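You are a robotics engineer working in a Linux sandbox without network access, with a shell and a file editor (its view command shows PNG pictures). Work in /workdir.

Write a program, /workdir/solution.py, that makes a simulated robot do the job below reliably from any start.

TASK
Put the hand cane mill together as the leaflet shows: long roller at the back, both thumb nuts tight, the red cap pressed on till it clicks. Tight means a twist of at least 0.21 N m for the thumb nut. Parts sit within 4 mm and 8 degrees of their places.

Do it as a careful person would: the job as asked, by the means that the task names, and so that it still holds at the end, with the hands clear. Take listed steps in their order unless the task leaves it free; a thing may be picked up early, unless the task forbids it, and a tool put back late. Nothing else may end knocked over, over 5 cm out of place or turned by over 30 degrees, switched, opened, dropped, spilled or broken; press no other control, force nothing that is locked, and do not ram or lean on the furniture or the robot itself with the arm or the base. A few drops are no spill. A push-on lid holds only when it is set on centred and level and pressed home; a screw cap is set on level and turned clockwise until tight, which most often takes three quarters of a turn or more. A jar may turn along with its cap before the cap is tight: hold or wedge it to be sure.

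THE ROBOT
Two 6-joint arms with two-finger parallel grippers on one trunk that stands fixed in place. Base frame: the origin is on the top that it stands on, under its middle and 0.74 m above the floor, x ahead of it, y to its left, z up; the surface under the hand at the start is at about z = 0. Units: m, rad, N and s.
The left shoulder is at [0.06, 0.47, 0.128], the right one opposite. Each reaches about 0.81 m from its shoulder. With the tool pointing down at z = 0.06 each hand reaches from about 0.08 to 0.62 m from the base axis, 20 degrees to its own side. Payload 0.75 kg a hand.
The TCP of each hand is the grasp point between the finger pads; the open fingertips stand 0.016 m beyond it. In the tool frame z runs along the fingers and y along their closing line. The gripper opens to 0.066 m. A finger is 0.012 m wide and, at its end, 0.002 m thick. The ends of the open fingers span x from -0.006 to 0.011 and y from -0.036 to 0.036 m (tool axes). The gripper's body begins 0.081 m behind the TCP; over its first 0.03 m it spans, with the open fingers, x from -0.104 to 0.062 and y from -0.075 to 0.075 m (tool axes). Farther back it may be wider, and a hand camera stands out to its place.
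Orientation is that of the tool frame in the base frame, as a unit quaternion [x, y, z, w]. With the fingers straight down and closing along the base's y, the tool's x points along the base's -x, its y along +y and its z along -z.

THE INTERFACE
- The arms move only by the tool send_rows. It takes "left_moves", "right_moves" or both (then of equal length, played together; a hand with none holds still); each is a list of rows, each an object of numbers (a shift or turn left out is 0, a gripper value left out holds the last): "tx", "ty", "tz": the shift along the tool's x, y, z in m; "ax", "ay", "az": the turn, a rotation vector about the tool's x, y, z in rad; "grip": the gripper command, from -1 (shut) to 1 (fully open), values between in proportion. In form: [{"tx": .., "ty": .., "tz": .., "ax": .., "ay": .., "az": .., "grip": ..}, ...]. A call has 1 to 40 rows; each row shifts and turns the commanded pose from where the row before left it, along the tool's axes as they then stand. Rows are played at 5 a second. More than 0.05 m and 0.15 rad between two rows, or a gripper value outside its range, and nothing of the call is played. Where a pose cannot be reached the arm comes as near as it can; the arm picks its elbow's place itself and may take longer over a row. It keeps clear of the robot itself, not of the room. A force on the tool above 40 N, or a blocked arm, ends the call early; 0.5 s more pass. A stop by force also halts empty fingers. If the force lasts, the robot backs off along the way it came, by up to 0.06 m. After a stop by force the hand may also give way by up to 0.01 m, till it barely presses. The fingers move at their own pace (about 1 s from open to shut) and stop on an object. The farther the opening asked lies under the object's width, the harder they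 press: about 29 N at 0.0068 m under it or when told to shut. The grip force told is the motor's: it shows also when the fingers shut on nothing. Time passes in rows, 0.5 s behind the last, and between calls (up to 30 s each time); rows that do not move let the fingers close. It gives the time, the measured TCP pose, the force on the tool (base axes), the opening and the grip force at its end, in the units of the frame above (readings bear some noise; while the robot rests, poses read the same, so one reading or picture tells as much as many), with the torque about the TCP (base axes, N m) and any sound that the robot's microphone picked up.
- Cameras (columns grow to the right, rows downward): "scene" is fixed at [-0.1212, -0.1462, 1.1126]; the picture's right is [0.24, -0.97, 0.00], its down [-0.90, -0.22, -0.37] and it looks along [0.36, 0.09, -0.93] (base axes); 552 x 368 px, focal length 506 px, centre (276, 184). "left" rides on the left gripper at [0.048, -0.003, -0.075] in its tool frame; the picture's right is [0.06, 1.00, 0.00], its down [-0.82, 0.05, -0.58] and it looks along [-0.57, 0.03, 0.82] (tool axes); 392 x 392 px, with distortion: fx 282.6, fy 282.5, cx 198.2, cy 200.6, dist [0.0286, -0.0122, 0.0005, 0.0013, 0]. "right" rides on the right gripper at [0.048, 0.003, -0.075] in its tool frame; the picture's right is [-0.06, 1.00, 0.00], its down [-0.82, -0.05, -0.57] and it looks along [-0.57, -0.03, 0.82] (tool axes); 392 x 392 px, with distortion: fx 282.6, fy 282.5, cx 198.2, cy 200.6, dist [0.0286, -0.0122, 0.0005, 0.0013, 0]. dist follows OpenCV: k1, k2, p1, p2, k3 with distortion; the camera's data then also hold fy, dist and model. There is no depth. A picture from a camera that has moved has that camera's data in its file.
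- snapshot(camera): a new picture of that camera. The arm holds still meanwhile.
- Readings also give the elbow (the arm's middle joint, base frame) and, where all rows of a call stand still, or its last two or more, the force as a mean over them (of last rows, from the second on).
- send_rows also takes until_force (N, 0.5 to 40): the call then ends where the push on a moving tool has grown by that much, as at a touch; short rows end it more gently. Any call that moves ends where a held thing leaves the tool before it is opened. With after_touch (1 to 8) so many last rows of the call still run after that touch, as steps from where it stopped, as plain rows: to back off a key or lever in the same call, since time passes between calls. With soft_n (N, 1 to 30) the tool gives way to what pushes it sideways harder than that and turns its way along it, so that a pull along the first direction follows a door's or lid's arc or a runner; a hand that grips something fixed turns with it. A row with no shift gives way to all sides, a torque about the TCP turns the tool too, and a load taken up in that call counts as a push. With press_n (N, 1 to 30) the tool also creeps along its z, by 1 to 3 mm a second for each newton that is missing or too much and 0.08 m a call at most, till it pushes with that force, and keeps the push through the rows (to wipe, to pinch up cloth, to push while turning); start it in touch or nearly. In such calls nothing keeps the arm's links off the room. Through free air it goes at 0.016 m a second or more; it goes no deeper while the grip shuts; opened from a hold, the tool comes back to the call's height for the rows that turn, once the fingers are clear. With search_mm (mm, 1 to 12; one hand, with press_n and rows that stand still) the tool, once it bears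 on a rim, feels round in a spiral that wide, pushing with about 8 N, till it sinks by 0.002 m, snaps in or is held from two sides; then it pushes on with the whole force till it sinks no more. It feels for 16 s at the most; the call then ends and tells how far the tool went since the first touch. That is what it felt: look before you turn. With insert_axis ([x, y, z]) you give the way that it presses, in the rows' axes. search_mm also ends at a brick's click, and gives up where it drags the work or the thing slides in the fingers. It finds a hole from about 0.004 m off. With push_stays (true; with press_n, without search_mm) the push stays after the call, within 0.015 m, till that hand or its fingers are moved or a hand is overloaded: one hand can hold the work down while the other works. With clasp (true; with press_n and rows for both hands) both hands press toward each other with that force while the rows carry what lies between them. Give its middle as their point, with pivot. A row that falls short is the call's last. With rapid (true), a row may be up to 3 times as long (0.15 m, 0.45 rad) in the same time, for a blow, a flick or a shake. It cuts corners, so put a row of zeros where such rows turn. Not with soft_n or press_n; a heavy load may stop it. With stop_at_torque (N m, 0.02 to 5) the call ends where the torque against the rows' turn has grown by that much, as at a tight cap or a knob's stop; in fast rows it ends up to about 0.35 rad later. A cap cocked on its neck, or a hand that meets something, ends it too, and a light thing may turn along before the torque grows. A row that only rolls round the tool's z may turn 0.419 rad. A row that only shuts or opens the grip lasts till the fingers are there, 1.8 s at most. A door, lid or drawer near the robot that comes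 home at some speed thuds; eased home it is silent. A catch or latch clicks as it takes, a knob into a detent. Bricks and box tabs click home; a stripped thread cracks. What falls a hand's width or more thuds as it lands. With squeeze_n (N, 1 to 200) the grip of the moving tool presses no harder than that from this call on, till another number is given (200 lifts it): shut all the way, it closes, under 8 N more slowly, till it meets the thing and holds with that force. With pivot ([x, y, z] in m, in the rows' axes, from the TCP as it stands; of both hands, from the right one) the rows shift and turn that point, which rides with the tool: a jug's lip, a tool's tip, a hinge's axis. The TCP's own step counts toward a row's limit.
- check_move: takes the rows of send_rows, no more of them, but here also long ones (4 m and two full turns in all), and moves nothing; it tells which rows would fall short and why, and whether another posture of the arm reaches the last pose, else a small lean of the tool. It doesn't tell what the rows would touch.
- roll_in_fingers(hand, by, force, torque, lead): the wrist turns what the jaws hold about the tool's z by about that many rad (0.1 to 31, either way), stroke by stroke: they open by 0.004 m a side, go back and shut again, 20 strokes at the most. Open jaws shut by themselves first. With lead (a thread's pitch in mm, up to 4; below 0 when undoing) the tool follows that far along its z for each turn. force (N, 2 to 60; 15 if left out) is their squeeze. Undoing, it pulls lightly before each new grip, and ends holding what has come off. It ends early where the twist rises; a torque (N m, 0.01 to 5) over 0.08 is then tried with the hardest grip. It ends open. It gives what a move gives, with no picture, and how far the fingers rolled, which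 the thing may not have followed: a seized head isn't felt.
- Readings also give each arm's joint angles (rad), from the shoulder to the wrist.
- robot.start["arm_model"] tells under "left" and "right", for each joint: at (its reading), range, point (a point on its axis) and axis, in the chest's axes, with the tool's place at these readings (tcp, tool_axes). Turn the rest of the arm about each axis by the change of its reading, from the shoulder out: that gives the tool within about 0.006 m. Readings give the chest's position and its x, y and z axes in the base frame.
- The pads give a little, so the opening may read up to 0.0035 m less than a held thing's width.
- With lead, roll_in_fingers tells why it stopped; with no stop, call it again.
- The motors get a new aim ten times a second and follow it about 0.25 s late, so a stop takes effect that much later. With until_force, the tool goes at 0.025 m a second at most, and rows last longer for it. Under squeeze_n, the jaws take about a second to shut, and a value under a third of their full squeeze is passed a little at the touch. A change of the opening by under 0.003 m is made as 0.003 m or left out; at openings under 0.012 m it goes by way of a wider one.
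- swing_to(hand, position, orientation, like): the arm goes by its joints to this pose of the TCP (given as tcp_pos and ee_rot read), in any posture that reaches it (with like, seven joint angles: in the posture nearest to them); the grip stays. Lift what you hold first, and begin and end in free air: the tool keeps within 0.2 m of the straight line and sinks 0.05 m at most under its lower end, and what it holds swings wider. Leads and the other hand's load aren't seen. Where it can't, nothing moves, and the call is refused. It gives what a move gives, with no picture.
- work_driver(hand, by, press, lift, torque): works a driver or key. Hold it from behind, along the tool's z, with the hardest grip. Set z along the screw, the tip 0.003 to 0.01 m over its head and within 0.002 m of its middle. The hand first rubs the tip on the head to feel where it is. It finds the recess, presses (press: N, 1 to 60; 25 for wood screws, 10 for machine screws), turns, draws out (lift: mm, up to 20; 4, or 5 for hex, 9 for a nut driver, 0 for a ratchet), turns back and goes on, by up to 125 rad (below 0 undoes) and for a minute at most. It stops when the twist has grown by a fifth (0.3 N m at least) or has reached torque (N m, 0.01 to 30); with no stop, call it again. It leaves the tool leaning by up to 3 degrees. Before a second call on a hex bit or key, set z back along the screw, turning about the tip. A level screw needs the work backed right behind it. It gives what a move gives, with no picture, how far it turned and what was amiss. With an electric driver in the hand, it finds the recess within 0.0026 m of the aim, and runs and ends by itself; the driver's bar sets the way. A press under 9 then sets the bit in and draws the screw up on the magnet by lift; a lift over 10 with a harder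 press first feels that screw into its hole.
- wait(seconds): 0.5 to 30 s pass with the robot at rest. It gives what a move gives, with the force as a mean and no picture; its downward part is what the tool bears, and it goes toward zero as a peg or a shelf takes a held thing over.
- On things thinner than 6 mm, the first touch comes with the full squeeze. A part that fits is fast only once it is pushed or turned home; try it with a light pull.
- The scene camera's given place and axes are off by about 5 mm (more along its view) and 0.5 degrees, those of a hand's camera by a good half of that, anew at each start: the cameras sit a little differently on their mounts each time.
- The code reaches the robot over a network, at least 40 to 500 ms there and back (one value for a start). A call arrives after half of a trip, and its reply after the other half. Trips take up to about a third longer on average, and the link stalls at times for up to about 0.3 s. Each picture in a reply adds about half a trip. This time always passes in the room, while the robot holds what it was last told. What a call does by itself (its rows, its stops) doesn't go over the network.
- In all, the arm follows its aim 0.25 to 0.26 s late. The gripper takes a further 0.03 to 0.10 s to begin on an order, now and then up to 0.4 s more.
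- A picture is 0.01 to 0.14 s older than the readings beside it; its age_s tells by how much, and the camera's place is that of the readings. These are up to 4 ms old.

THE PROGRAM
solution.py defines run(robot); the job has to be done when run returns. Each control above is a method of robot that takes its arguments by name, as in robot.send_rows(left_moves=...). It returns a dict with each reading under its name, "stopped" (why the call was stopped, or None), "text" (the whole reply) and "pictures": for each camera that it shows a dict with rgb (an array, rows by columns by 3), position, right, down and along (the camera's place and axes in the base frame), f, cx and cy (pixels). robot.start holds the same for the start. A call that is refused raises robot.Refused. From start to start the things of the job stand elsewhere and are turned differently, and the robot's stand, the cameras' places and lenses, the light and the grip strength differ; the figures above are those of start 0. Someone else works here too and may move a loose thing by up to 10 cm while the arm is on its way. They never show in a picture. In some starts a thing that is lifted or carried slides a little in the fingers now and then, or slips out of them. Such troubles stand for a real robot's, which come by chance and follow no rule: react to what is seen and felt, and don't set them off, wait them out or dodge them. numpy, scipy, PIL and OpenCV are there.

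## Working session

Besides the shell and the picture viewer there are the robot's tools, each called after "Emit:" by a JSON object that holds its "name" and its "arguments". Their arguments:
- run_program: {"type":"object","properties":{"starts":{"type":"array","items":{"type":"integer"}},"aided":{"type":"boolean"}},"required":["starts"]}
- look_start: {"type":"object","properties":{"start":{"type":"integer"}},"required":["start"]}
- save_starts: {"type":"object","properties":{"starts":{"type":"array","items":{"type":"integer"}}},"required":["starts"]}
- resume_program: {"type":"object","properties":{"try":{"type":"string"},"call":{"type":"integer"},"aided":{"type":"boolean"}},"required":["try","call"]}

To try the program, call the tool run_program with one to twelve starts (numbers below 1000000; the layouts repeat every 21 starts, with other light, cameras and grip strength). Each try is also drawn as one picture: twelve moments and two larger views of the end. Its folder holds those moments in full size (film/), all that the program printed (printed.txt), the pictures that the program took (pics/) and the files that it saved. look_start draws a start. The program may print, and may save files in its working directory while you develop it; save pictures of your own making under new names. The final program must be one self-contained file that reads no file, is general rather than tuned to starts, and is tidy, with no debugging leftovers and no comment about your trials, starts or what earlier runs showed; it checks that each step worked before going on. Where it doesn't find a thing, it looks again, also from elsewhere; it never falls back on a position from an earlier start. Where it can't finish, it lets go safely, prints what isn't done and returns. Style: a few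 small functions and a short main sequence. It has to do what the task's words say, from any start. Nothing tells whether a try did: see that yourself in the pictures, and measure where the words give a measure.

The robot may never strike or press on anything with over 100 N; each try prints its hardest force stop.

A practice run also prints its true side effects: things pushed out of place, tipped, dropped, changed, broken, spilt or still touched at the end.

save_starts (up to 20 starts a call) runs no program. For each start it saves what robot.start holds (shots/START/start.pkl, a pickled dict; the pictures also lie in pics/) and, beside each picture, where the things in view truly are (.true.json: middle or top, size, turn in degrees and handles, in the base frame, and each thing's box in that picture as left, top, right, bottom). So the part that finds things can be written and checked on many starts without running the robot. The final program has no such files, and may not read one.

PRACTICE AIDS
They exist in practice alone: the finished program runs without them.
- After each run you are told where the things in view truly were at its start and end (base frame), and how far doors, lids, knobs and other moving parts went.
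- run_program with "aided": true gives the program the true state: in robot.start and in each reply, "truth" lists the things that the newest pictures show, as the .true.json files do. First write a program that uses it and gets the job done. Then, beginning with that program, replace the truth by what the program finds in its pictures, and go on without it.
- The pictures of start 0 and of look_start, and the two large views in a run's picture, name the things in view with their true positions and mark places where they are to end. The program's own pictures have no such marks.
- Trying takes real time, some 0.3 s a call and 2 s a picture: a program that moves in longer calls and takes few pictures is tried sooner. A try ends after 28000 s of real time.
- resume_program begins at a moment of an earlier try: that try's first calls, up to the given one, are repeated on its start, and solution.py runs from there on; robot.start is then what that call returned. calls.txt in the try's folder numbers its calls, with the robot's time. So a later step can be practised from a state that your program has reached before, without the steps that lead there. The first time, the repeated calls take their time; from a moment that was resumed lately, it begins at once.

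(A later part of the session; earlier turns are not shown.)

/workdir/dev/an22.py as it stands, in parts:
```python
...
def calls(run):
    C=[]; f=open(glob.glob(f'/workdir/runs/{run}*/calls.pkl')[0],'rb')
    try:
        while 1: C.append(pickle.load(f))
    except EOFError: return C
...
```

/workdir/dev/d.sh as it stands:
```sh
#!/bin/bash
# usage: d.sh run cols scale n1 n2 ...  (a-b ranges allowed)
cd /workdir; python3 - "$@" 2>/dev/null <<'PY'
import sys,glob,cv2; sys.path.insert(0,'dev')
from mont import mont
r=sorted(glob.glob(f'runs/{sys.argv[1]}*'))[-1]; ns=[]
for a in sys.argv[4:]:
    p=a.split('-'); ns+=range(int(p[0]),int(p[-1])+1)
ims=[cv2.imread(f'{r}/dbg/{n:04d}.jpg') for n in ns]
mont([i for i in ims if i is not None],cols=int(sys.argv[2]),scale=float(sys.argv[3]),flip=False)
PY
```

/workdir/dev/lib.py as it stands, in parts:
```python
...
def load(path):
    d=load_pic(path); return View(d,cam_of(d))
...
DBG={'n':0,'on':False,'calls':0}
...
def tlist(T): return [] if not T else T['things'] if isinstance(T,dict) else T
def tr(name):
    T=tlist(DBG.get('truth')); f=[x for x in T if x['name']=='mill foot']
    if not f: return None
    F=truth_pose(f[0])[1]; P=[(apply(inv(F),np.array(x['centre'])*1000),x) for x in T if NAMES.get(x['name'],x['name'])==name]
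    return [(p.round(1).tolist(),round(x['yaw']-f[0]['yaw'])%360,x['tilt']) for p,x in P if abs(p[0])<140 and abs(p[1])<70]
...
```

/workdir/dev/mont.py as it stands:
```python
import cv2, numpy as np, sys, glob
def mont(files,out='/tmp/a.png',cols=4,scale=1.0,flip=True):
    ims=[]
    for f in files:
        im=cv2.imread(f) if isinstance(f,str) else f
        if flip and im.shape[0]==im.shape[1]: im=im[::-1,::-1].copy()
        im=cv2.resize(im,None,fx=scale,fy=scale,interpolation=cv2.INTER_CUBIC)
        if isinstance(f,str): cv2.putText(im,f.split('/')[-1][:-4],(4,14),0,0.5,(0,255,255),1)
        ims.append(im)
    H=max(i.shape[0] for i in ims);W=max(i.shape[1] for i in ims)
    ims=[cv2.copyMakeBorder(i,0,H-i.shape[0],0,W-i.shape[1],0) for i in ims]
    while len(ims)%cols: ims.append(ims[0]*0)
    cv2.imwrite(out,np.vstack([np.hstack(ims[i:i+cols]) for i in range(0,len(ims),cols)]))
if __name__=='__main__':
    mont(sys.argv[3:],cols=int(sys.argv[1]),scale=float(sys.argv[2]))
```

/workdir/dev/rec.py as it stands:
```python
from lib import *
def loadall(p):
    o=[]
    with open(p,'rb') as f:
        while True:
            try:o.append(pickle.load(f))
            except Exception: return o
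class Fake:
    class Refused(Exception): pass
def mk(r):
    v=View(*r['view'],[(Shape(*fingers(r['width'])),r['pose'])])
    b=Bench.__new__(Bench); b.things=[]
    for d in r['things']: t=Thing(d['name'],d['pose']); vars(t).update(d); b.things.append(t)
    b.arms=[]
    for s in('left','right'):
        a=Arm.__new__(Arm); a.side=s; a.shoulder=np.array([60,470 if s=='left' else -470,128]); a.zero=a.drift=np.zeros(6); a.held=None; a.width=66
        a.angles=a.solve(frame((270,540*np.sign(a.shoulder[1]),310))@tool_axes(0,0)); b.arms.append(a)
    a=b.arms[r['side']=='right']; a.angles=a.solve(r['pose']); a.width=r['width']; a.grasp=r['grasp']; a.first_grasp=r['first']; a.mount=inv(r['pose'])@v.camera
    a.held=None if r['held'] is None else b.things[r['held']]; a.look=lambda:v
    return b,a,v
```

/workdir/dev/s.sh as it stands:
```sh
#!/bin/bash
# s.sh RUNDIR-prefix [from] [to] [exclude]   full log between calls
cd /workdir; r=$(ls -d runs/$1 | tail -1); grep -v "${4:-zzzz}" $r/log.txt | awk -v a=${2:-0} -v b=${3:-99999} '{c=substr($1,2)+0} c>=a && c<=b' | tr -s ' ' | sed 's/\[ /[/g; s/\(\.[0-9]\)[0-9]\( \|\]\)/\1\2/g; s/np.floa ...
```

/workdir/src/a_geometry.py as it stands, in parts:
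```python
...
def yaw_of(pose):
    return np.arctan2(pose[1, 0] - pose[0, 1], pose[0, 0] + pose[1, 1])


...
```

```bash
cd /workdir; W=120 dev/s.sh 031_start3 467 530 'over ' | cut -d' ' -f1,2- | cut -c1-95 | head -70
```

```text
c467 #95 MILL 0.7 325 [-0.1 0.3 -0.5 0.2 -0.0 0.0]
c467 #96 RESULT short roller 0.6 [1.1 -0.0 1.7 -0.5 0.3 0.0] [([-40.2, 0.3, 73.0], 48, 0)]
c467 #96 ===== short roller t1071 cpu216
c467 #96 SHIFT spacer [492.8 315.1 34.5 ]
c467 #96 PLAN spacer left 3.6 lean 0 [492.8 315.1 34.5 ]
c470 #96 SIGHT spacer 0.9 138 [4.2 -1.2 -3.2]
c473 #97 SIGHT spacer 0.9 160 [0.2 -0.1 -1.5]
c475 #98 SIGHT spacer 0.8 193 [0.1 -0.0 -0.0]
c477 #99 miss [-0.5 -0.4 -0.1 -0.0 -0.3 0.1]
c480 #99 LOAD spacer 0.7 [-0.0 -0.1 -0.4 0.7 -0.1 0.2 ] 20.6
c482 #100 LOAD spacer 0.7 [0.0 0.0 -0.0 0. -0.1 0.0] 20.6
c486 #101 down 2 [1.4 -0.3 -0.6 -0.0 0.2 0.1] [-1.6 0.3 1. ]
c487 #101 down -0.2 [3.7 0.5 -0.4 0.0 -0.1 -0.2] [3.3 -6.3 -1. ]
c488 #101 down -2.4 [3.5 -1.5 -0.8 -0.4 -0.2 -0.0] [3.8 -6.3 -0.8]
c489 #101 down -4.6 [4.4 -1.5 -3.3 -0.5 -0.3 0. ] [0.4 -0.4 9.9]
c490 #101 down -28.6 [12.5 -8.3 -4.6 -1.6 -2.8 -0.5 ] [-0.9 -1. 27.3]
c493 #101 SIGHT spacer 0.4 206 [-3.0 6.1 -0.3]
c493 #102 PLAN short roller left 7.2 lean 24 [454.0 329.1 22. ]
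c496 #102 SIGHT short roller 0.5 139 [-0.2 -0.5 -0.6]
c499 #103 SIGHT short roller 0.4 164 [-0.2 0.3 -0.0]
c501 #104 SIGHT short roller 0.4 184 [-0.2 0.2 -0.9]
c502 #105 miss [0.0 -0.9 -0.0 0.1 0.0 0.5]
c509 #105 alt 0.5 0.8 [1.0 0.0 3.0 0.0 0.7 0.1]
c509 #105 LOAD short roller 0.8 [0.7 0.0 3.5 -0.1 3.3 0.6 ] 9.5
c512 #107 MILL 1.0 85 [0.2 0.7 0.2 0.1 0.0 -0.0]
c512 #107 LOAD short roller 0.8 [-0.1 -0.0 -0.4 0.0 0.6 0.0] 9.5
c512 #108 SEEN [4.7 1.7 58.4 -0.1 1.2 -0.5]
c516 #108 down 54.3 [0.2 3.1 51.7 -0.0 0.4 -0.1 ] [-0.2 2.8 -2.9]
c517 #108 down 52.1 [0.8 3.8 51.5 0.0 0.2 -0.3] [3. -11.5 -1.9]
c518 #108 down 28.1 [1.9 4.5 33.1 0.2 -0.4 0.0] [2.2 -7.8 -3. ]
c519 #108 down 25.1 [2.7 3.5 26.6 0.0 -0.3 -0.2 ] [0.1 0. -1.8]
c520 #108 down 20 [0.9 4.1 21.1 0.0 -0.0 -0.1] [0.5 -1.7 -1.4]
c521 #108 down 17.8 [0.4 5.0 20.2 0.4 0.1 -0.0] [-0.1 -2.7 -1.2]
c522 #108 down 15.6 [3.0 5.3 20.0 0.3 -0.4 -0.2] [0. 2.1 3.1]
c523 #109 MILL 1.0 146 [0.2 -0.8 0.2 0.0 0.1 0.0]
c523 #109 LOAD short roller 0.8 [0.1 -0.0 0.0 -0.0 -0.1 0.2] 9.5
c523 #110 SEEN [2.6 6.2 19.8 0.5 -0.8 -0.4]
c528 #110 down 20 [-1.2 0.1 20.5 -0.0 0.0 -0. ] [2.9 -10.5 -2.8]
c529 #110 down 17.8 [-0.4 0.1 19.8 0.0 -0.1 0.0] [1.6 -9.7 -2.9]
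c530 #110 down 15.6 [-0.7 -0.2 18.1 0.1 -0.1 -0.0] [2.2 -10.5 -3.4]
```

```bash
cd /workdir; W=120 dev/s.sh 031_start3 1027 1075 'over ' | cut -c1-95 | head -50; W=120 dev/s.sh 031_start3 1075 1402 'over \|down \|MILL\|LOAD\|alt' | cut -c1-90 | sed -n '1,14p;40,70p'
```

```text
c1027 #226 MILL 0.6 630 [-0.1 -0.2 -0.1 -0.0 0.0 0.0]
c1027 #227 RESULT drive gear 0.8 [0.3 -0.4 2.8 0.2 -0.0 0.1] [([1.5, 23.0, 122.0], 181, 0)]
c1027 #227 ===== gear t2252 cpu239
c1027 #227 PLAN gear right 10.0 lean 0 [208.0 -394.7 5.9 ]
c1030 #227 SIGHT gear 0.6 263 [-0.2 -0.0 -1.0]
c1030 #227 SQUARE [1.4 1.4 2.5]
c1030 #228 PLAN gear right 10.3 lean 0 [207.7 -394.7 4.8]
c1033 #228 SIGHT gear 0.7 262 [0.1 -0.3 -0.5 ]
c1036 #229 SIGHT gear 0.7 323 [0.1 0.2 -0.3]
c1038 #230 SIGHT gear 0.7 387 [0.0 -0.1 -0.7]
c1038 #231 miss [-0.2 -0.4 0.7 0.0 -0.1 -0.3]
c1041 #231 LOAD gear 0.7 [-0.1 -0.0 0.0 -0.1 -0. -0.1] 51.7
c1044 #233 MILL 0.5 656 [0.2 0.4 0.4 -0.0 0.0 0.3]
c1044 #233 LOAD gear 0.8 [-0.0 0.1 -0.0 -0.1 -0.4 0.0] 51.7
c1044 #234 SEEN [1.1 1.9 27.5 0.1 -0.4 -0.4]
c1048 #234 down 15.9 [-1.2 -0.1 18.1 -0.0 -0.1 0.1] [0.5 0.9 7. ]
c1049 #234 down 13.7 [-1.3 -0.1 18.1 -0.0 -0.1 0.1] [-0.5 -2.2 6. ]
c1050 #235 MILL 0.5 696 [-0.2 0.0 -0.3 -0.0 0.1 0.0]
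c1050 #235 LOAD gear 0.8 [-0.1 0.0 0.3 -0.1 -0.0 -0.1] 51.7
c1050 #236 SEEN [-1. -0.0 17.9 0. -0.0 0.2]
c1053 #236 down 19.5 [-0.3 -0.0 17.8 0. -0.0 0.1] [0.4 2.2 4.4]
c1054 #236 down 17.3 [-0.1 -0.2 17.8 -0.0 -0.2 0.1] [0.4 2.4 6.6]
c1055 #236 down 15.1 [0.1 -0.3 17.7 -0.1 -0.2 -0.2] [1. 0.2 6. ]
c1056 #237 MILL 0.5 700 [-0.7 0.1 -0.8 -0.0 0.2 0.0]
c1056 #237 LOAD gear 0.8 [0.0 -0.0 -0.2 -0.0 -0.2 -0.0] 51.7
c1056 #238 SEEN [-0.0 -0.1 18.6 -0.2 -0.2 -0.3]
c1060 #238 down 19.5 [-2.1 -1.3 18.8 -0.1 0.1 -0.4] [0.1 1.2 1.2]
c1061 #238 down 17.3 [-1.8 -1.2 18.8 0.0 0.0 -0.3] [0.5 -0.3 6.2]
c1062 #238 down 15.1 [-1.5 -1.2 18.8 0.0 -0.0 -0.2] [0.6 -1.7 6.4]
c1063 #239 MILL 0.5 694 [-0.6 0.0 -0.3 0.0 0.2 -0.0]
c1063 #239 LOAD gear 0.8 [0.0 -0.0 -0.0 0.0 0.3 0.0] 51.7
c1063 #240 SEEN [-1.7 -1.3 19.0 0.3 0.4 -0.2 ]
c1067 #240 down 19.5 [0.8 -0.1 22.8 -0.3 -0.0 0.2] [-1.3 -6.4 -3. ]
c1068 #241 MILL 0.5 660 [-0.3 0.7 -0.6 0.0 0.2 0.2]
c1068 #241 LOAD gear 0.8 [-0.0 0.0 0.0 -0.1 -0.4 0. ] 51.7
c1068 #242 SEEN [1.2 0.1 23.3 -0.3 -0.3 0.0]
c1071 #242 down 19.5 [-0. -0.3 20.8 -0.2 0.0 0.2] [-0.3 -0.3 1.4]
c1072 #242 down 17.3 [0.7 0.1 18.6 -0.1 0.1 -0.1] [0.7 2.1 4. ]
c1073 #242 down 15.1 [0.6 -0.0 18.3 -0.0 -0.4 -0.1] [2.7 8.6 0.7]
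c1074 #243 MILL 0.5 698 [-0.1 -0.2 -0.3 -0.0 0.0 -0.0]
c1074 #243 LOAD gear 0.8 [-0. 0.0 0.1 0. 0.1 -0.0] 51.7
c1074 #244 SEEN [0.5 -0.0 18.5 -0.0 -0.2 0.0]
c1080 #246 SEEN [1.3 -0.5 18.3 -0.1 -0.1 0.0]
c1088 #248 SEEN [-1.3 0.3 19.3 -0.2 0.1 0.1]
c1094 #250 SEEN [-0.3 -1.2 19.3 -0.2 -0.2 -0.0]
c1101 #252 SEEN [1.8 2.8 19.4 -0.0 -0.2 0.2]
c1107 #254 SEEN [-2.0 1.1 19.4 -0.0 -0.0 0.0]
c1115 #256 SEEN [1.0 -1.8 19.3 -0.0 -0.5 0.2 ]
c1123 #258 SEEN [-0.1 1.8 19.4 -0.0 -0.4 -0.3]
c1131 #260 SEEN [-3.1 -1.4 19.3 -0.2 -0.4 -0.1]
c1139 #262 SEEN [2.2 0.4 19.4 -0.1 -0.4 -0.3]
c1140 #262 TROUBLE the gear does not go in
c1156 #264 SIGHT gear 0.7 309 [-0.0 -0.9 0.7]
c1156 #264 SQUARE [2.8 1.5 1.4]
c1156 #265 ===== gear t2473 cpu245
c1156 #265 PLAN gear right 10.2 lean 0 [501.3 -273.8 5.9 ]
c1283 #302 SQUARE [2.9 1.7 1.6]
c1283 #303 ===== gear t2689 cpu253
c1283 #303 PLAN gear right 10.6 lean 0 [300.3 -59.2 3.8]
c1287 #303 SIGHT gear 0.7 249 [0.0 -0.0 0.7 ]
c1290 #304 SIGHT gear 0.7 309 [0.0 0.2 -0.5 ]
c1292 #305 SIGHT gear 0.7 373 [0.0 -0.1 -0.5]
c1294 #306 miss [-1.6 -0.3 -0.6 -0.1 -0.0 0.3]
c1299 #309 SEEN [2.3 4.5 28.7 -0.2 -0.3 0.0]
c1303 #311 SEEN [-0.5 -1.5 19.2 -0.0 0.0 0.0]
c1310 #313 SEEN [-0.9 -0.9 19.2 -0.7 -0.3 -0.0]
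c1316 #315 SEEN [0.9 -0.2 18.3 -0.0 -0.3 0.1]
c1323 #317 SEEN [1.9 2.2 19.7 -0.2 -0.4 0.0]
c1329 #319 SEEN [-1.7 -1.5 19.3 -0.2 -0.0 0.1]
c1335 #321 SEEN [1.1 -0.2 18.5 -0.6 -0.5 -0.1 ]
c1341 #323 SEEN [-0.7 1.3 19.5 -0.3 -0.5 0.0]
c1349 #325 SEEN [-0.3 -3.3 19.2 -0.2 -0.4 -0.1]
c1357 #327 SEEN [2.1 1.1 19.5 -0.1 -0.3 -0.3]
c1362 #329 SEEN [-2.5 -0.3 19.5 -0.1 -0.2 0.0]
c1368 #331 SEEN [0.8 -0.3 18.4 -0.6 -0.1 -0. ]
c1376 #333 SEEN [1.4 3.2 19.5 -0.2 -0.6 0.1]
c1382 #335 SEEN [-2.1 -1.8 19.2 -0.4 0.1 -0.1]
c1388 #337 SEEN [1.0 -0.0 18.4 -0.0 -0.0 -0.3]
c1389 #337 TROUBLE the gear does not go in
c1401 #339 ROBOT send_rows stopped in row 14 (right hand): the force on the tool passed it
c1402 #339 TROUBLE the right arm stopped short
```

```bash
cd /workdir/dev; python3 - <<'E'
from rec import *
for run,cs in(('031_start3',(467,672,843,1027,1050,1080,1200,1316)),('031_start18',(253,296,437,697,720,735,769))):
  C=loadall(f'../runs/{run}/calls.pkl')
  for c in cs:
    while not C[c-1][2].get('truth'): c+=1
    DBG['truth']=C[c-1][2]['truth']
    print(run,c,'R',tr('short roller'),'G',tr('gear'))
print({k:v for k,v in C[c-1][2].items() if k!='text' and k!='truth'}); print(tlist(DBG['truth'])[:2])
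E
cd ..; dev/d.sh 031_start3 3 0.6 227 234 236
```

```text
031_start3 467 R [([-40.2, 0.3, 73.0], 48, 0)] G []
031_start3 672 R [([40.9, 0.7, 73.0], 75, 0), ([-40.2, 0.3, 73.0], 48, 0)] G []
031_start3 843 R [([40.9, 0.7, 73.0], 75, 0), ([-40.2, 0.3, 73.0], 48, 0)] G []
031_start3 1027 R [([40.9, 0.7, 73.0], 75, 0), ([-40.2, 0.3, 73.0], 48, 0)] G []
031_start3 1050 R [([40.9, 0.7, 73.0], 75, 0), ([-40.2, 0.3, 73.0], 48, 0)] G [([-38.2, 0.3, 132.0], 196, 1)]
031_start3 1080 R [([40.9, 0.7, 73.0], 75, 0), ([-40.2, 0.3, 73.0], 48, 0)] G [([-40.2, 0.3, 131.0], 196, 1)]
031_start3 1200 R [([39.9, 0.7, 73.0], 76, 0), ([-40.2, 0.3, 73.0], 48, 0)] G [([40.8, 1.7, 117.0], 76, 1)]
031_start3 1316 R [([39.9, 0.7, 73.0], 76, 0), ([-40.2, 0.3, 73.0], 48, 0)] G [([-40.2, 1.3, 131.0], 196, 1)]
031_start18 253 R [([-39.9, -0.0, 73.0], 165, 0)] G []
031_start18 296 R [([-39.9, -0.0, 73.0], 165, 0), ([38.9, -0.4, 73.0], 74, 0)] G []
031_start18 437 R [([-39.9, -0.0, 73.0], 164, 0), ([39.7, -1.0, 73.0], 75, 0)] G []
031_start18 697 R [([-39.9, -0.0, 73.0], 164, 0), ([39.7, -1.0, 73.0], 75, 0)] G []
031_start18 720 R [([-39.9, -0.0, 73.0], 164, 0), ([39.7, -1.0, 73.0], 75, 0)] G [([-41.9, -1.0, 130.0], 254, 1)]
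031_start18 735 R [([-39.7, -1.4, 73.0], 165, 0), ([39.7, -1.0, 73.0], 75, 0)] G [([-39.7, -1.4, 117.0], 255, 0)]
031_start18 769 R [([-39.7, -1.4, 73.0], 165, 0), ([39.1, -1.8, 73.0], 75, 0)] G [([-39.7, -1.4, 117.0], 255, 0), ([39.9, -2.4, 117.0], 75, 0)]
{'stopped': None, 'taken': ''}
[{'name': 'mill foot', 'centre': [0.22, 0.06, 0.061], 'size': [0.27, 0.138, 0.121], 'yaw': 126.0, 'tilt': 0, 'foot_top_z': [0.0, 0.121]}, {'name': 'bush', 'centre': [0.237, 0.023, 0.028], 'size': [0.032, 0.032, 0.022], 'yaw': -75.0, 'tilt': 0, 'foot_top_z': [0.017, 0.039]}]
```

View /tmp/a.png

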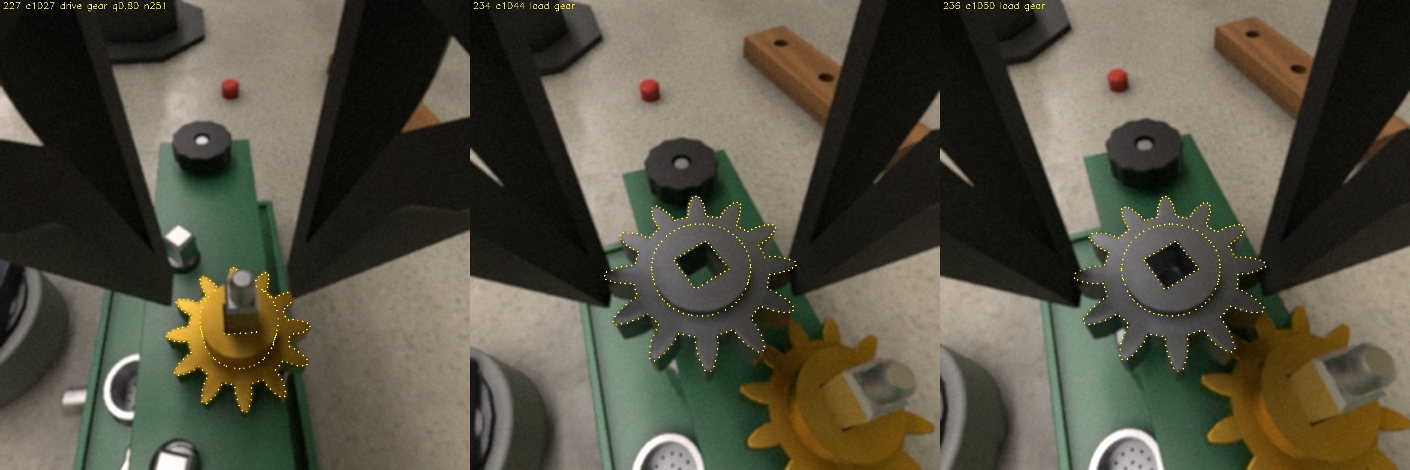

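```bash
cd /workdir; W=120 dev/s.sh 031_start3 432 467 'over \|down ' | cut -c1-110; cd dev; python3 - <<'E'
from rec import *
for c in (467,672,997,1027):
    A,T=pickle.load(open(f'../runs/031_start3/state/{c}.pkl','rb'))
    F=[t for t in T if t['name']=='foot'][0]['pose']
    print(c,[(t['name'],round(yaw_of(inv(F)@t['pose'])/DEG),(inv(F)@t['pose'])[:2,3].round()) for t in T if t['fitted'] and 'roller' in t['name']])
E
cd ..; dev/d.sh 031_start3 4 0.45 86 88 90 96
```

```text
c432 #84 MILL 0.7 488 [0.1 0.2 -0.3 -0. 0.0 0.1]
c432 #85 RESULT bush 0.6 [-0.4 -0.8 -0.9 0.1 -0.1 -0.0] [([1.5, 23.0, 28.0], 349, 0), ([40.9, -1.3, 28.0], 314
c432 #85 ===== short roller t994 cpu214
c432 #85 PLAN short roller left 6.9 lean 24 [419.9 25.7 45.7 ]
c435 #85 SIGHT short roller 0.6 172 [-0.5 0.9 -1.8]
c435 #86 PLAN short roller left 6.9 lean 24 [419.3 26.7 43.8]
c438 #86 SIGHT short roller 0.3 175 [0.0 -0.4 -0.8]
c441 #87 SIGHT short roller 0.5 260 [-0.0 -0.8 -0.2]
c443 #88 SIGHT short roller 0.5 284 [0.4 -0.2 -0.0]
c443 #89 miss [-0.8 -0.3 -0.7 0.3 -0.6 -0.0]
c446 #89 LOAD short roller 0.6 [-0.0 0.0 -0.4 0.0 0.2 -0.0] 13.0
c449 #91 MILL 0.8 161 [0.2 0.2 0.5 -0.0 -0.0 0.2]
c449 #91 LOAD short roller 0.6 [0.1 -0.0 -0.2 -0.0 0.0 0.4] 13.0
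c449 #92 SEEN [-1.7 0.4 60.0 0.5 -0.2 -0.4 ]
c464 #93 MILL 0.7 290 [0.0 -0.4 0.1 0.0 0.1 -0.2]
c464 #93 LOAD short roller 0.7 [0.2 0.0 -0.3 -0.4 1.0 0.8] 12.9
c464 #94 SEEN [1.2 -1.1 1.8 0.2 -0.5 -0.3]
c464 #94 IN short roller pecks 1
c467 #95 MILL 0.7 325 [-0.1 0.3 -0.5 0.2 -0.0 0.0]
c467 #96 RESULT short roller 0.6 [1.1 -0.0 1.7 -0.5 0.3 0.0] [([-40.2, 0.3, 73.0], 48, 0)]
c467 #96 ===== short roller t1071 cpu216
c467 #96 SHIFT spacer [492.8 315.1 34.5 ]
c467 #96 PLAN spacer left 3.6 lean 0 [492.8 315.1 34.5 ]
467 [('short roller', 105, array([-40.,  -0.]))]
672 [('short roller', 105, array([-40.,  -0.])), ('short roller', -15, array([40., -0.]))]
997 [('long roller', 90, array([ 0., 23.])), ('short roller', 105, array([-40.,  -0.])), ('short roller', -15, array([40., -0.]))]
1027 [('long roller', 90, array([ 0., 23.])), ('short roller', 105, array([-40.,  -0.])), ('short roller', -15, array([40., -0.]))]
```

View /tmp/a.png

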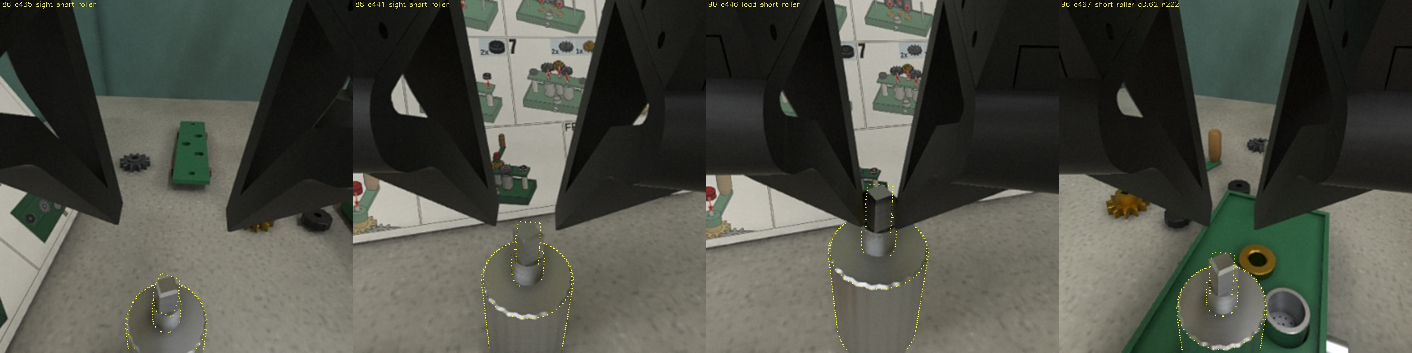

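```bash
cd /workdir; wc -l src/*; cat src/a_geometry.py src/b_shapes.py src/c_parts.py
```

```text
   83 src/a_geometry.py
  166 src/b_shapes.py
   89 src/c_parts.py
  181 src/d_vision.py
  192 src/e_arm.py
  188 src/f_bench.py
  191 src/g_finding.py
  156 src/h_explore.py
  134 src/i_plan.py
  264 src/j_hands.py
  200 src/k_job.py
 1844 total
"""Puts the hand cane mill together. Lengths are in mm, angles in rad, poses are 4 x 4 matrices."""
import copy
import itertools
from collections import namedtuple
from contextlib import contextmanager, suppress
from functools import cached_property, lru_cache, partial

import cv2
import numpy as np
from scipy.optimize import least_squares, linear_sum_assignment
from scipy.spatial import ConvexHull
from scipy.spatial.transform import Rotation

DEG = np.pi / 180
inv, norm = np.linalg.inv, np.linalg.norm


class Trouble(Exception):
    """A step did not go as planned."""


class Lost(Exception):
    """The job can't be finished."""


# ---------------------------------------------------------------- poses

def frame(shift=(0, 0, 0), turn=(0, 0, 0)):
    pose = np.eye(4)
    pose[:3, :3] = cv2.Rodrigues(np.array(turn, float))[0]
    pose[:3, 3] = shift
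    return pose


def spin(angle, at=(0, 0, 0)):
    return frame(at, (0, 0, angle))


def turns(pose, step, end=360):
    return [pose @ spin(angle * DEG) for angle in np.arange(0, end, step)]


def above(pose, height):
    return frame((0, 0, height)) @ pose


def apply(pose, points):
    return np.asarray(points) @ pose[:3, :3].T + pose[:3, 3]


def nudge(step):
    return frame(step[:3], step[3:])


def gap(a, b):
    """The shift and turn, in a's axes, that lead from pose a to pose b."""
    step = inv(a) @ b
    return np.r_[step[:3, 3], Rotation.from_matrix(step[:3, :3]).as_rotvec()]


def wrap(angle, period=2 * np.pi):
    return (angle + period / 2) % period - period / 2


def yaw_of(pose):
    return np.arctan2(pose[1, 0] - pose[0, 1], pose[0, 0] + pose[1, 1])


def tilt_of(pose):
    return np.arccos(np.clip(pose[2, 2], -1, 1))


def length(vectors):
    return np.sqrt(np.einsum('...i,...i', vectors, vectors))


def unit(vectors):
    return vectors / (length(vectors)[..., None] + 1e-12)


def tool_axes(heading, lean):
    """Fingers down, leaning toward the heading, closing across it; the camera is on the rear side."""
    return spin(heading) @ frame(turn=(0, np.pi - lean, 0))


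# ---------------------------------------------------------------- shapes

ANY, DARK, LIGHT, GREEN, BRASS, RED, UNSEEN = range(7)
COLOUR_STEPS = np.array([[0, 0, 0], [-.58, -.58, -.58], [.58, .58, .58], [-1, 1.2, -.2], [.8, .4, -1.2],
                         [1.2, -.8, -.4]], np.float32)


def bounds(points):
    middle = (points.min(0) + points.max(0)) / 2
    return middle, norm(points - middle, axis=1).max()


class Solid:
    """A convex body. Its cue tells how its colour differs from what lies behind it."""

    def __init__(self, points, cue=ANY):
        self.points, self.cue = np.array(points, float), cue
        hull = ConvexHull(self.points)
        self.planes = np.unique(hull.equations.round(5), axis=0)
        faces, edges = hull.equations[:, :3], []
        for i, k in itertools.product(range(len(faces)), range(3)):
            j = hull.neighbors[i, k]
            if j > i and faces[i] @ faces[j] < 0.9999:
                a, b = self.points[np.delete(hull.simplices[i], k)]
                forward = np.cross(faces[i], faces[j]) @ (b - a) > 0
                edges.append([a, b, faces[i], faces[j]] if forward else [b, a, faces[i], faces[j]])
        self.edges = np.array(edges)
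        self.middle, self.radius = bounds(self.points)

    def moved(self, pose):
        twin = copy.copy(self)
        twin.points, twin.middle, twin.planes = apply(pose, self.points), apply(pose, self.middle), self.planes @ inv(pose)
        twin.edges = self.edges @ pose[:3, :3].T + np.outer([1, 1, 0, 0], pose[:3, 3])
        return twin

    def contour(self, eye):
        """The edges that bound the body as seen from the eye, all running the same way round."""
        front = ((eye - self.edges[:, :1]) * self.edges[:, 2:]).sum(2) > 0
        return np.concatenate([self.edges[front[:, 0] & ~front[:, 1], :2],
                               self.edges[front[:, 1] & ~front[:, 0], 1::-1]])

    def hides(self, eye, points, pad):
        rate = self.planes[:, :3] @ (points - eye).T + 1e-9
        cross = (pad - self.planes @ np.r_[eye, 1])[:, None] / rate
        return np.where(rate < 0, cross, 0).max(0).clip(0) < np.where(rate > 0, cross, 1).min(0).clip(None, 1)

    def distance(self, points):
        return (self.planes[:, :3] @ points.T + self.planes[:, 3:]).max(0)


class Shape:
    """Solids, with marks on and under them (closed lines such as the mouths of holes) and skins that only give contours."""

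    def __init__(self, *solids, marks=(), under=(), skins=()):
        self.solids, self.marks, self.under, self.skins = solids, marks, under, skins
        self.drawn = [solid for solid in (*solids, *skins) if solid.cue != UNSEEN]
        self.points = np.vstack([solid.points for solid in solids])
        self.middle, self.radius = bounds(self.points)
        self.height, self.core = self.points[:, 2].max(), max(solids, key=lambda solid: solid.radius).middle

    @cached_property
    def cloud(self):
        """Points along all edges, a few millimetres apart."""
        points = np.vstack([np.linspace(a, b, int(norm(b - a) / 4) + 2)
                            for solid in self.solids for a, b in solid.edges[:, :2]])
        return points[np.unique(np.round(points / 3), axis=0, return_index=True)[1]]

    def hides(self, eye, points, pad):
        hidden, rays = np.zeros(len(points), bool), unit(points - eye)
        for solid in self.solids:
            ahead = solid.middle - eye
            near = ~hidden & (ahead @ ahead - (rays @ ahead) ** 2 < (solid.radius + 1) ** 2)
            if near.any():
                hidden[near] = solid.hides(eye, points[near], pad)
        return hidden

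    def distance(self, points):
        return np.min([solid.distance(points) for solid in self.solids], 0)

    def outline(self, eye, step):
        """Points on the edges that show from the eye, with their directions and cues."""
        lines = [(solid.contour(eye), solid.cue) for solid in self.drawn]
        solid_count = sum(len(ends) for ends, _ in lines)
        lines += [(np.stack([loop, np.roll(loop, -1, 0)], 1), cue) for loop, cue in (*self.marks, *self.under * int(eye[2] < 0))]
        ends = np.concatenate([ends for ends, _ in lines])
        cues = np.concatenate([np.full(len(ends), cue) for ends, cue in lines])
        run = ends[:, 1] - ends[:, 0]
        reached = np.cumsum(norm(run, axis=1))
        marks = np.arange(step / 2, reached[-1], step)
        i = np.searchsorted(reached, marks)
        along = unit(run[i])
        points = ends[i, 1] - along * (reached[i] - marks)[:, None]
        beside = points + 0.2 * unit(np.cross(points - eye, along))
        inner = (i < solid_count) & self.hides(eye, 3 * beside - 2 * eye, 0)
        shown = ~self.hides(eye, np.where((i < solid_count)[:, None], beside, points), -0.1)
        return points[shown], along[shown], np.where(inner, ANY, cues[i])[shown]


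def merged(parts):
    """One shape made of several, given as (shape, pose)."""
    return Shape(*[solid.moved(pose) for shape, pose in parts for solid in shape.solids],
                 marks=[(apply(pose, loop), cue) for shape, pose in parts for loop, cue in shape.marks],
                 skins=[skin.moved(pose) for shape, pose in parts for skin in shape.skins])


def resting(shape, attitude, spot):
    """The pose, turned like the attitude, in which a shape has its core over a spot and its lowest point as high."""
    under = np.r_[apply(attitude, shape.core)[:2], apply(attitude, shape.points)[:, 2].min()]
    return frame(spot - under) @ attitude


def end_for_end(shape, pose):
    return pose @ frame(shape.core, (0, np.pi, 0)) @ frame(-shape.core)


def circle(radius, z, x=0, y=0, sides=40):
    angles = np.arange(sides) * 2 * np.pi / sides
    return np.c_[x + radius * np.cos(angles), y + radius * np.sin(angles), np.full(sides, z)]


def square(side, z):
    return np.array([[1, 1, 0], [-1, 1, 0], [-1, -1, 0], [1, -1, 0]]) * side / 2 + [0, 0, z]


def rod(*rings, at=(0, 0), cue=ANY):
    """A round body through rings given as (radius, height)."""
    return Solid(np.vstack([circle(radius, z, *at) for radius, z in rings]), cue)


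def box(xs, ys, zs, cue=ANY):
    return Solid(list(itertools.product(xs, ys, zs)), cue)


FINGER = [(-1.7, 8.2, -0.06, 1.65, 16.1), (-14.8, 15.4, 3.6, 17.6, -20), (-26, 21, 6.6, 32, -50), (-16, 16, 9, 38, -81)]


def fingers(width, sections=FINGER):
    """Both fingers, from their cross-sections: the spans in x and y at each z."""
    return [Solid([(x, side * (width / 2 + y), z) for *spans, z in sections
                   for x, y in itertools.product(spans[:2], spans[2:])], DARK) for side in (-1, 1)]


HAND_BODY = (box((-30, 30), (-75, 75), (-108, -81)), box((30, 62), (-13, 13), (-100, -72)),
             box((-114, -30), (-23, 23), (-142, -98)), box((-42, 25), (-35, 35), (-235, -108)))
UPPER_ARM = Shape(box((-25, 30), (-35, 35), (130, 330)), box((-25, 90), (-45, 45), (265, 335)))
FOREARM = Shape(box((-28, 28), (-40, 40), (0, 320)))


@lru_cache
def hand(width):
    return Shape(*fingers(width), *HAND_BODY)


def clearance(movers, obstacles):
    """The least distance between two sets of (shape, pose), up to 30; the table counts too."""
    least, middles = 30, np.array([apply(place, other.middle) for other, place in obstacles])
    for shape, pose in movers:
        corners, back = apply(pose, shape.points), inv(pose)
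        least = min(least, corners[:, 2].min() + 8)
        for (other, place), apart in zip(obstacles, shape.distance(apply(back, middles))):
            if apart < other.radius + least and other.distance(apply(inv(place) @ pose, [shape.middle]))[0] < shape.radius + least:
                least = min(least, shape.distance(apply(back @ place, other.cloud)).min(),
                            other.distance(apply(inv(place), corners)).min())
    return least


# ---------------------------------------------------------------- the mill's parts

FLOOR = 30
BEARINGS = [(0, 22.6), (-39.85, -0.45), (39.85, -0.45)]
STUDS = [(-105.3, 11.25), (105.3, 11.25)]
CUP_SEAT = (0, -33)
PLATE_Y = 11.4


def roller(top, *extra):
    return Shape(rod((6.5, 0), (7.5, 1), (7.5, 17)), rod((21.3, 17), (22, 17.7), (22, 73.7), (21.3, 74.4)),
                 rod((7.5, 74.4), (7.5, 86.5)), Solid(np.r_[square(9.9, 86.5), square(9.9, top - 1), square(8, top)]), *extra,
                 marks=[(circle(21.3, 74.4), ANY), (circle(21.3, 17), ANY)])


def gear(top):
    flank = [(18, 2.7), (20.5, 2.6), (23, 2.1), (25.9, 0.8)]
    tooth = [(r, -w, 11.8) for r, w in flank] + [(r, w, 11.8) for r, w in flank[::-1]]
    teeth = np.vstack([apply(spin(k * 30 * DEG), tooth) for k in range(12)])
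    blades = [box((18, 25.5), (-0.8, 0.8), (0, 11.8), UNSEEN).moved(spin(k * 30 * DEG)) for k in range(12)]
    return Shape(rod((18, 0), (18, 11.8), cue=UNSEEN), rod((13, 11.8), (13, top)), *blades,
                 marks=[(teeth, ANY), (square(10.5, top), DARK)], under=[(teeth * [1, 1, 0], ANY), (square(10.5, 0), DARK)])


SHAPES = {
    'foot': Shape(box((-134.9, 134.9), (-60.9, 60.9), (3.6, FLOOR), UNSEEN),
                  *[box((-134.9, 134.9), (y * 56.2, y * 60.9), (FLOOR, 35), UNSEEN) for y in (-1, 1)],
                  *[box((x * 130.2, x * 134.9), (-60.9, 60.9), (FLOOR, 35), UNSEEN) for x in (-1, 1)],
                  *[rod((3.9, FLOOR), (3.9, 120), (2.9, 121), at=stud) for stud in STUDS],
                  skins=[box((-134.9, 134.9), (-60.9, 60.9), (3.6, 35), GREEN)],
                  marks=[(circle(11.3, FLOOR, *at), DARK) for at in BEARINGS]
                  + [(circle(17.2, FLOOR, *CUP_SEAT), DARK)]),
    'bush': Shape(rod((10.2, 0), (11, .8), (11, 13.5), cue=BRASS), rod((16, 13.5), (16, 21.9), (15.4, 22.5), cue=BRASS),
                  marks=[(circle(8.6, 22.5), ANY)], under=[(circle(8, 0), ANY)]),
    'cup': Shape(rod((14, 0), (16, 2), (16, 29.3), (15.3, 30)), marks=[(circle(12.9, 30), DARK)]),
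    'short roller': roller(104),
    'long roller': roller(128.5, rod((3.4, 128.5), (3.4, 137), (1.8, 139.3))),
    'spacer': Shape(rod((11, 0), (11, 69)), marks=[(circle(11, 69), LIGHT), (circle(5, 69), DARK)],
                    under=[(circle(11, 0), ANY), (circle(5, 0), DARK)]),
    'plate': Shape(box((-123, 123), (-27, 27), (0, 8), GREEN),
                   marks=[(circle(8.1, 8, x, y - PLATE_Y), ANY) for x, y in BEARINGS]
                   + [(circle(4.5, 8, x, y - PLATE_Y), ANY) for x, y in STUDS]),
    'nut': Shape(rod((11, 0), (11, 6), cue=DARK), rod((15.9, 6), (15.9, 16), cue=DARK),
                 marks=[(circle(4, 16), DARK), (circle(15.8, 16), DARK)], under=[(circle(4, 0), DARK)]),
    'gear': gear(15),
    'drive gear': gear(24),
    'crank': Shape(rod((14, 0), (14, 16), cue=GREEN), box((-7.5, 7.5), (0, 86), (0, 6.5), GREEN),
                   rod((7.3, 6.5), (10.8, 14), (10.8, 58), (7.9, 63), at=(0, 76.5), cue=BRASS),
                   marks=[(square(10.4, 16), DARK)]),
    'cap': Shape(rod((10, 0), (10, 14), (7.5, 17), cue=RED), under=[(circle(3.6, 0), DARK)]),
    'rack': Shape(box((-118, 118), (-29, 29), (0, 19), BRASS), marks=[(circle(8.6, 19, x), DARK) for x in (-82, 0, 82)]),
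    'leaflet': Shape(Solid([(x, y, z) for x, z in ((0, 0), (140, 275), (170, 0)) for y in (-210, 210)], UNSEEN),
                     marks=[(np.array([(-1, 210, 0), (-1, -210, 0), (139, -210, 275), (139, 210, 275)]), ANY)]),
    'wall': Shape(box((0, 100), (-800, 800), (0, 600))),
    'unexplored': Shape(box((-100, 800), (-800, 800), (0, 135))),
}

# How a part is held: its width there, how far down the fingertips go, the hand's headings, and whether on flats.
Hold = namedtuple('Hold', 'width tips headings flats', defaults=(range(0, 360, 15), False))
HOLDS = {'cup': Hold(32, 19), 'bush': Hold(32, 16), 'spacer': Hold(22, 48), 'nut': Hold(32, 6), 'cap': Hold(20, 4),
         'short roller': Hold(10, 90, (0, 180, 90, 270), True), 'long roller': Hold(10, 108, (0, 180, 90, 270), True),
         'plate': Hold(54, 1, (0, 180), True), 'gear': Hold(52, 2.5, range(0, 360, 30)), 'drive gear': Hold(26, 14.5),
         'crank': Hold(28, 8, (0, 180, 15, 195, -15, 165, 30, 210, -30, 150))}
UPTURNED_HOLDS = {'cup': Hold(32, 19), 'bush': Hold(32, 1.5), 'nut': Hold(32, 2), 'cap': Hold(20, 6),
                  'gear': Hold(52, 5, range(0, 360, 30)), 'drive gear': Hold(52, 14, range(0, 360, 30))}
ROLLERS = 'short roller', 'long roller'

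# How a thing is found: how many there are, its tint, the height that it stands at, and its turns in degrees.
Kind = namedtuple('Kind', 'count tint height turns')
ROUND, ANY_TURN = [0], np.arange(0, 360, 7.5)
KINDS = {'leaflet': Kind(1, ANY, 0, range(-30, 31, 4)), 'foot': Kind(1, GREEN, 0, ANY_TURN),
         'plate': Kind(1, GREEN, 14, ANY_TURN), 'rack': Kind(1, BRASS, 0, ANY_TURN[:24]),
         'crank': Kind(1, GREEN, 0, ANY_TURN), 'drive gear': Kind(1, BRASS, 0, [0, 10, 20]),
         'bush': Kind(3, BRASS, 0, ROUND), 'cap': Kind(1, RED, 0, ROUND), 'nut': Kind(2, ANY, 0, ROUND),
         'gear': Kind(2, ANY, 0, [0, 10, 20]), 'cup': Kind(1, ANY, 0, ROUND), 'spacer': Kind(2, ANY, 0, ROUND),
         'long roller': Kind(1, ANY, 0, ROUND), 'short roller': Kind(2, ANY, 0, ROUND)}
MAY_LIE = {'spacer'}, {*ROLLERS}
RACK_FLOOR = 7

# The tilts, in degrees, at which a thing may come to rest after a fall, and the heights of the mill's flat tops.
FALLEN = {**dict.fromkeys(UPTURNED_HOLDS, (0, 90, 180)), **dict.fromkeys(('spacer', *ROLLERS), (0, 90)),
          'bush': (0, 69, 90, 180), 'crank': (0, 90, -90)}
DECKS = FLOOR, 107

# A roller's flutes help to tell it from other things, though not to fix its place.
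FLUTES = [(np.array([point, point + [0, 0, 45]]), ANY) for point in circle(22.1, 23, sides=8)]
LOOKS = SHAPES | {name: Shape(*SHAPES[name].solids, marks=SHAPES[name].marks + FLUTES) for name in ROLLERS}
```

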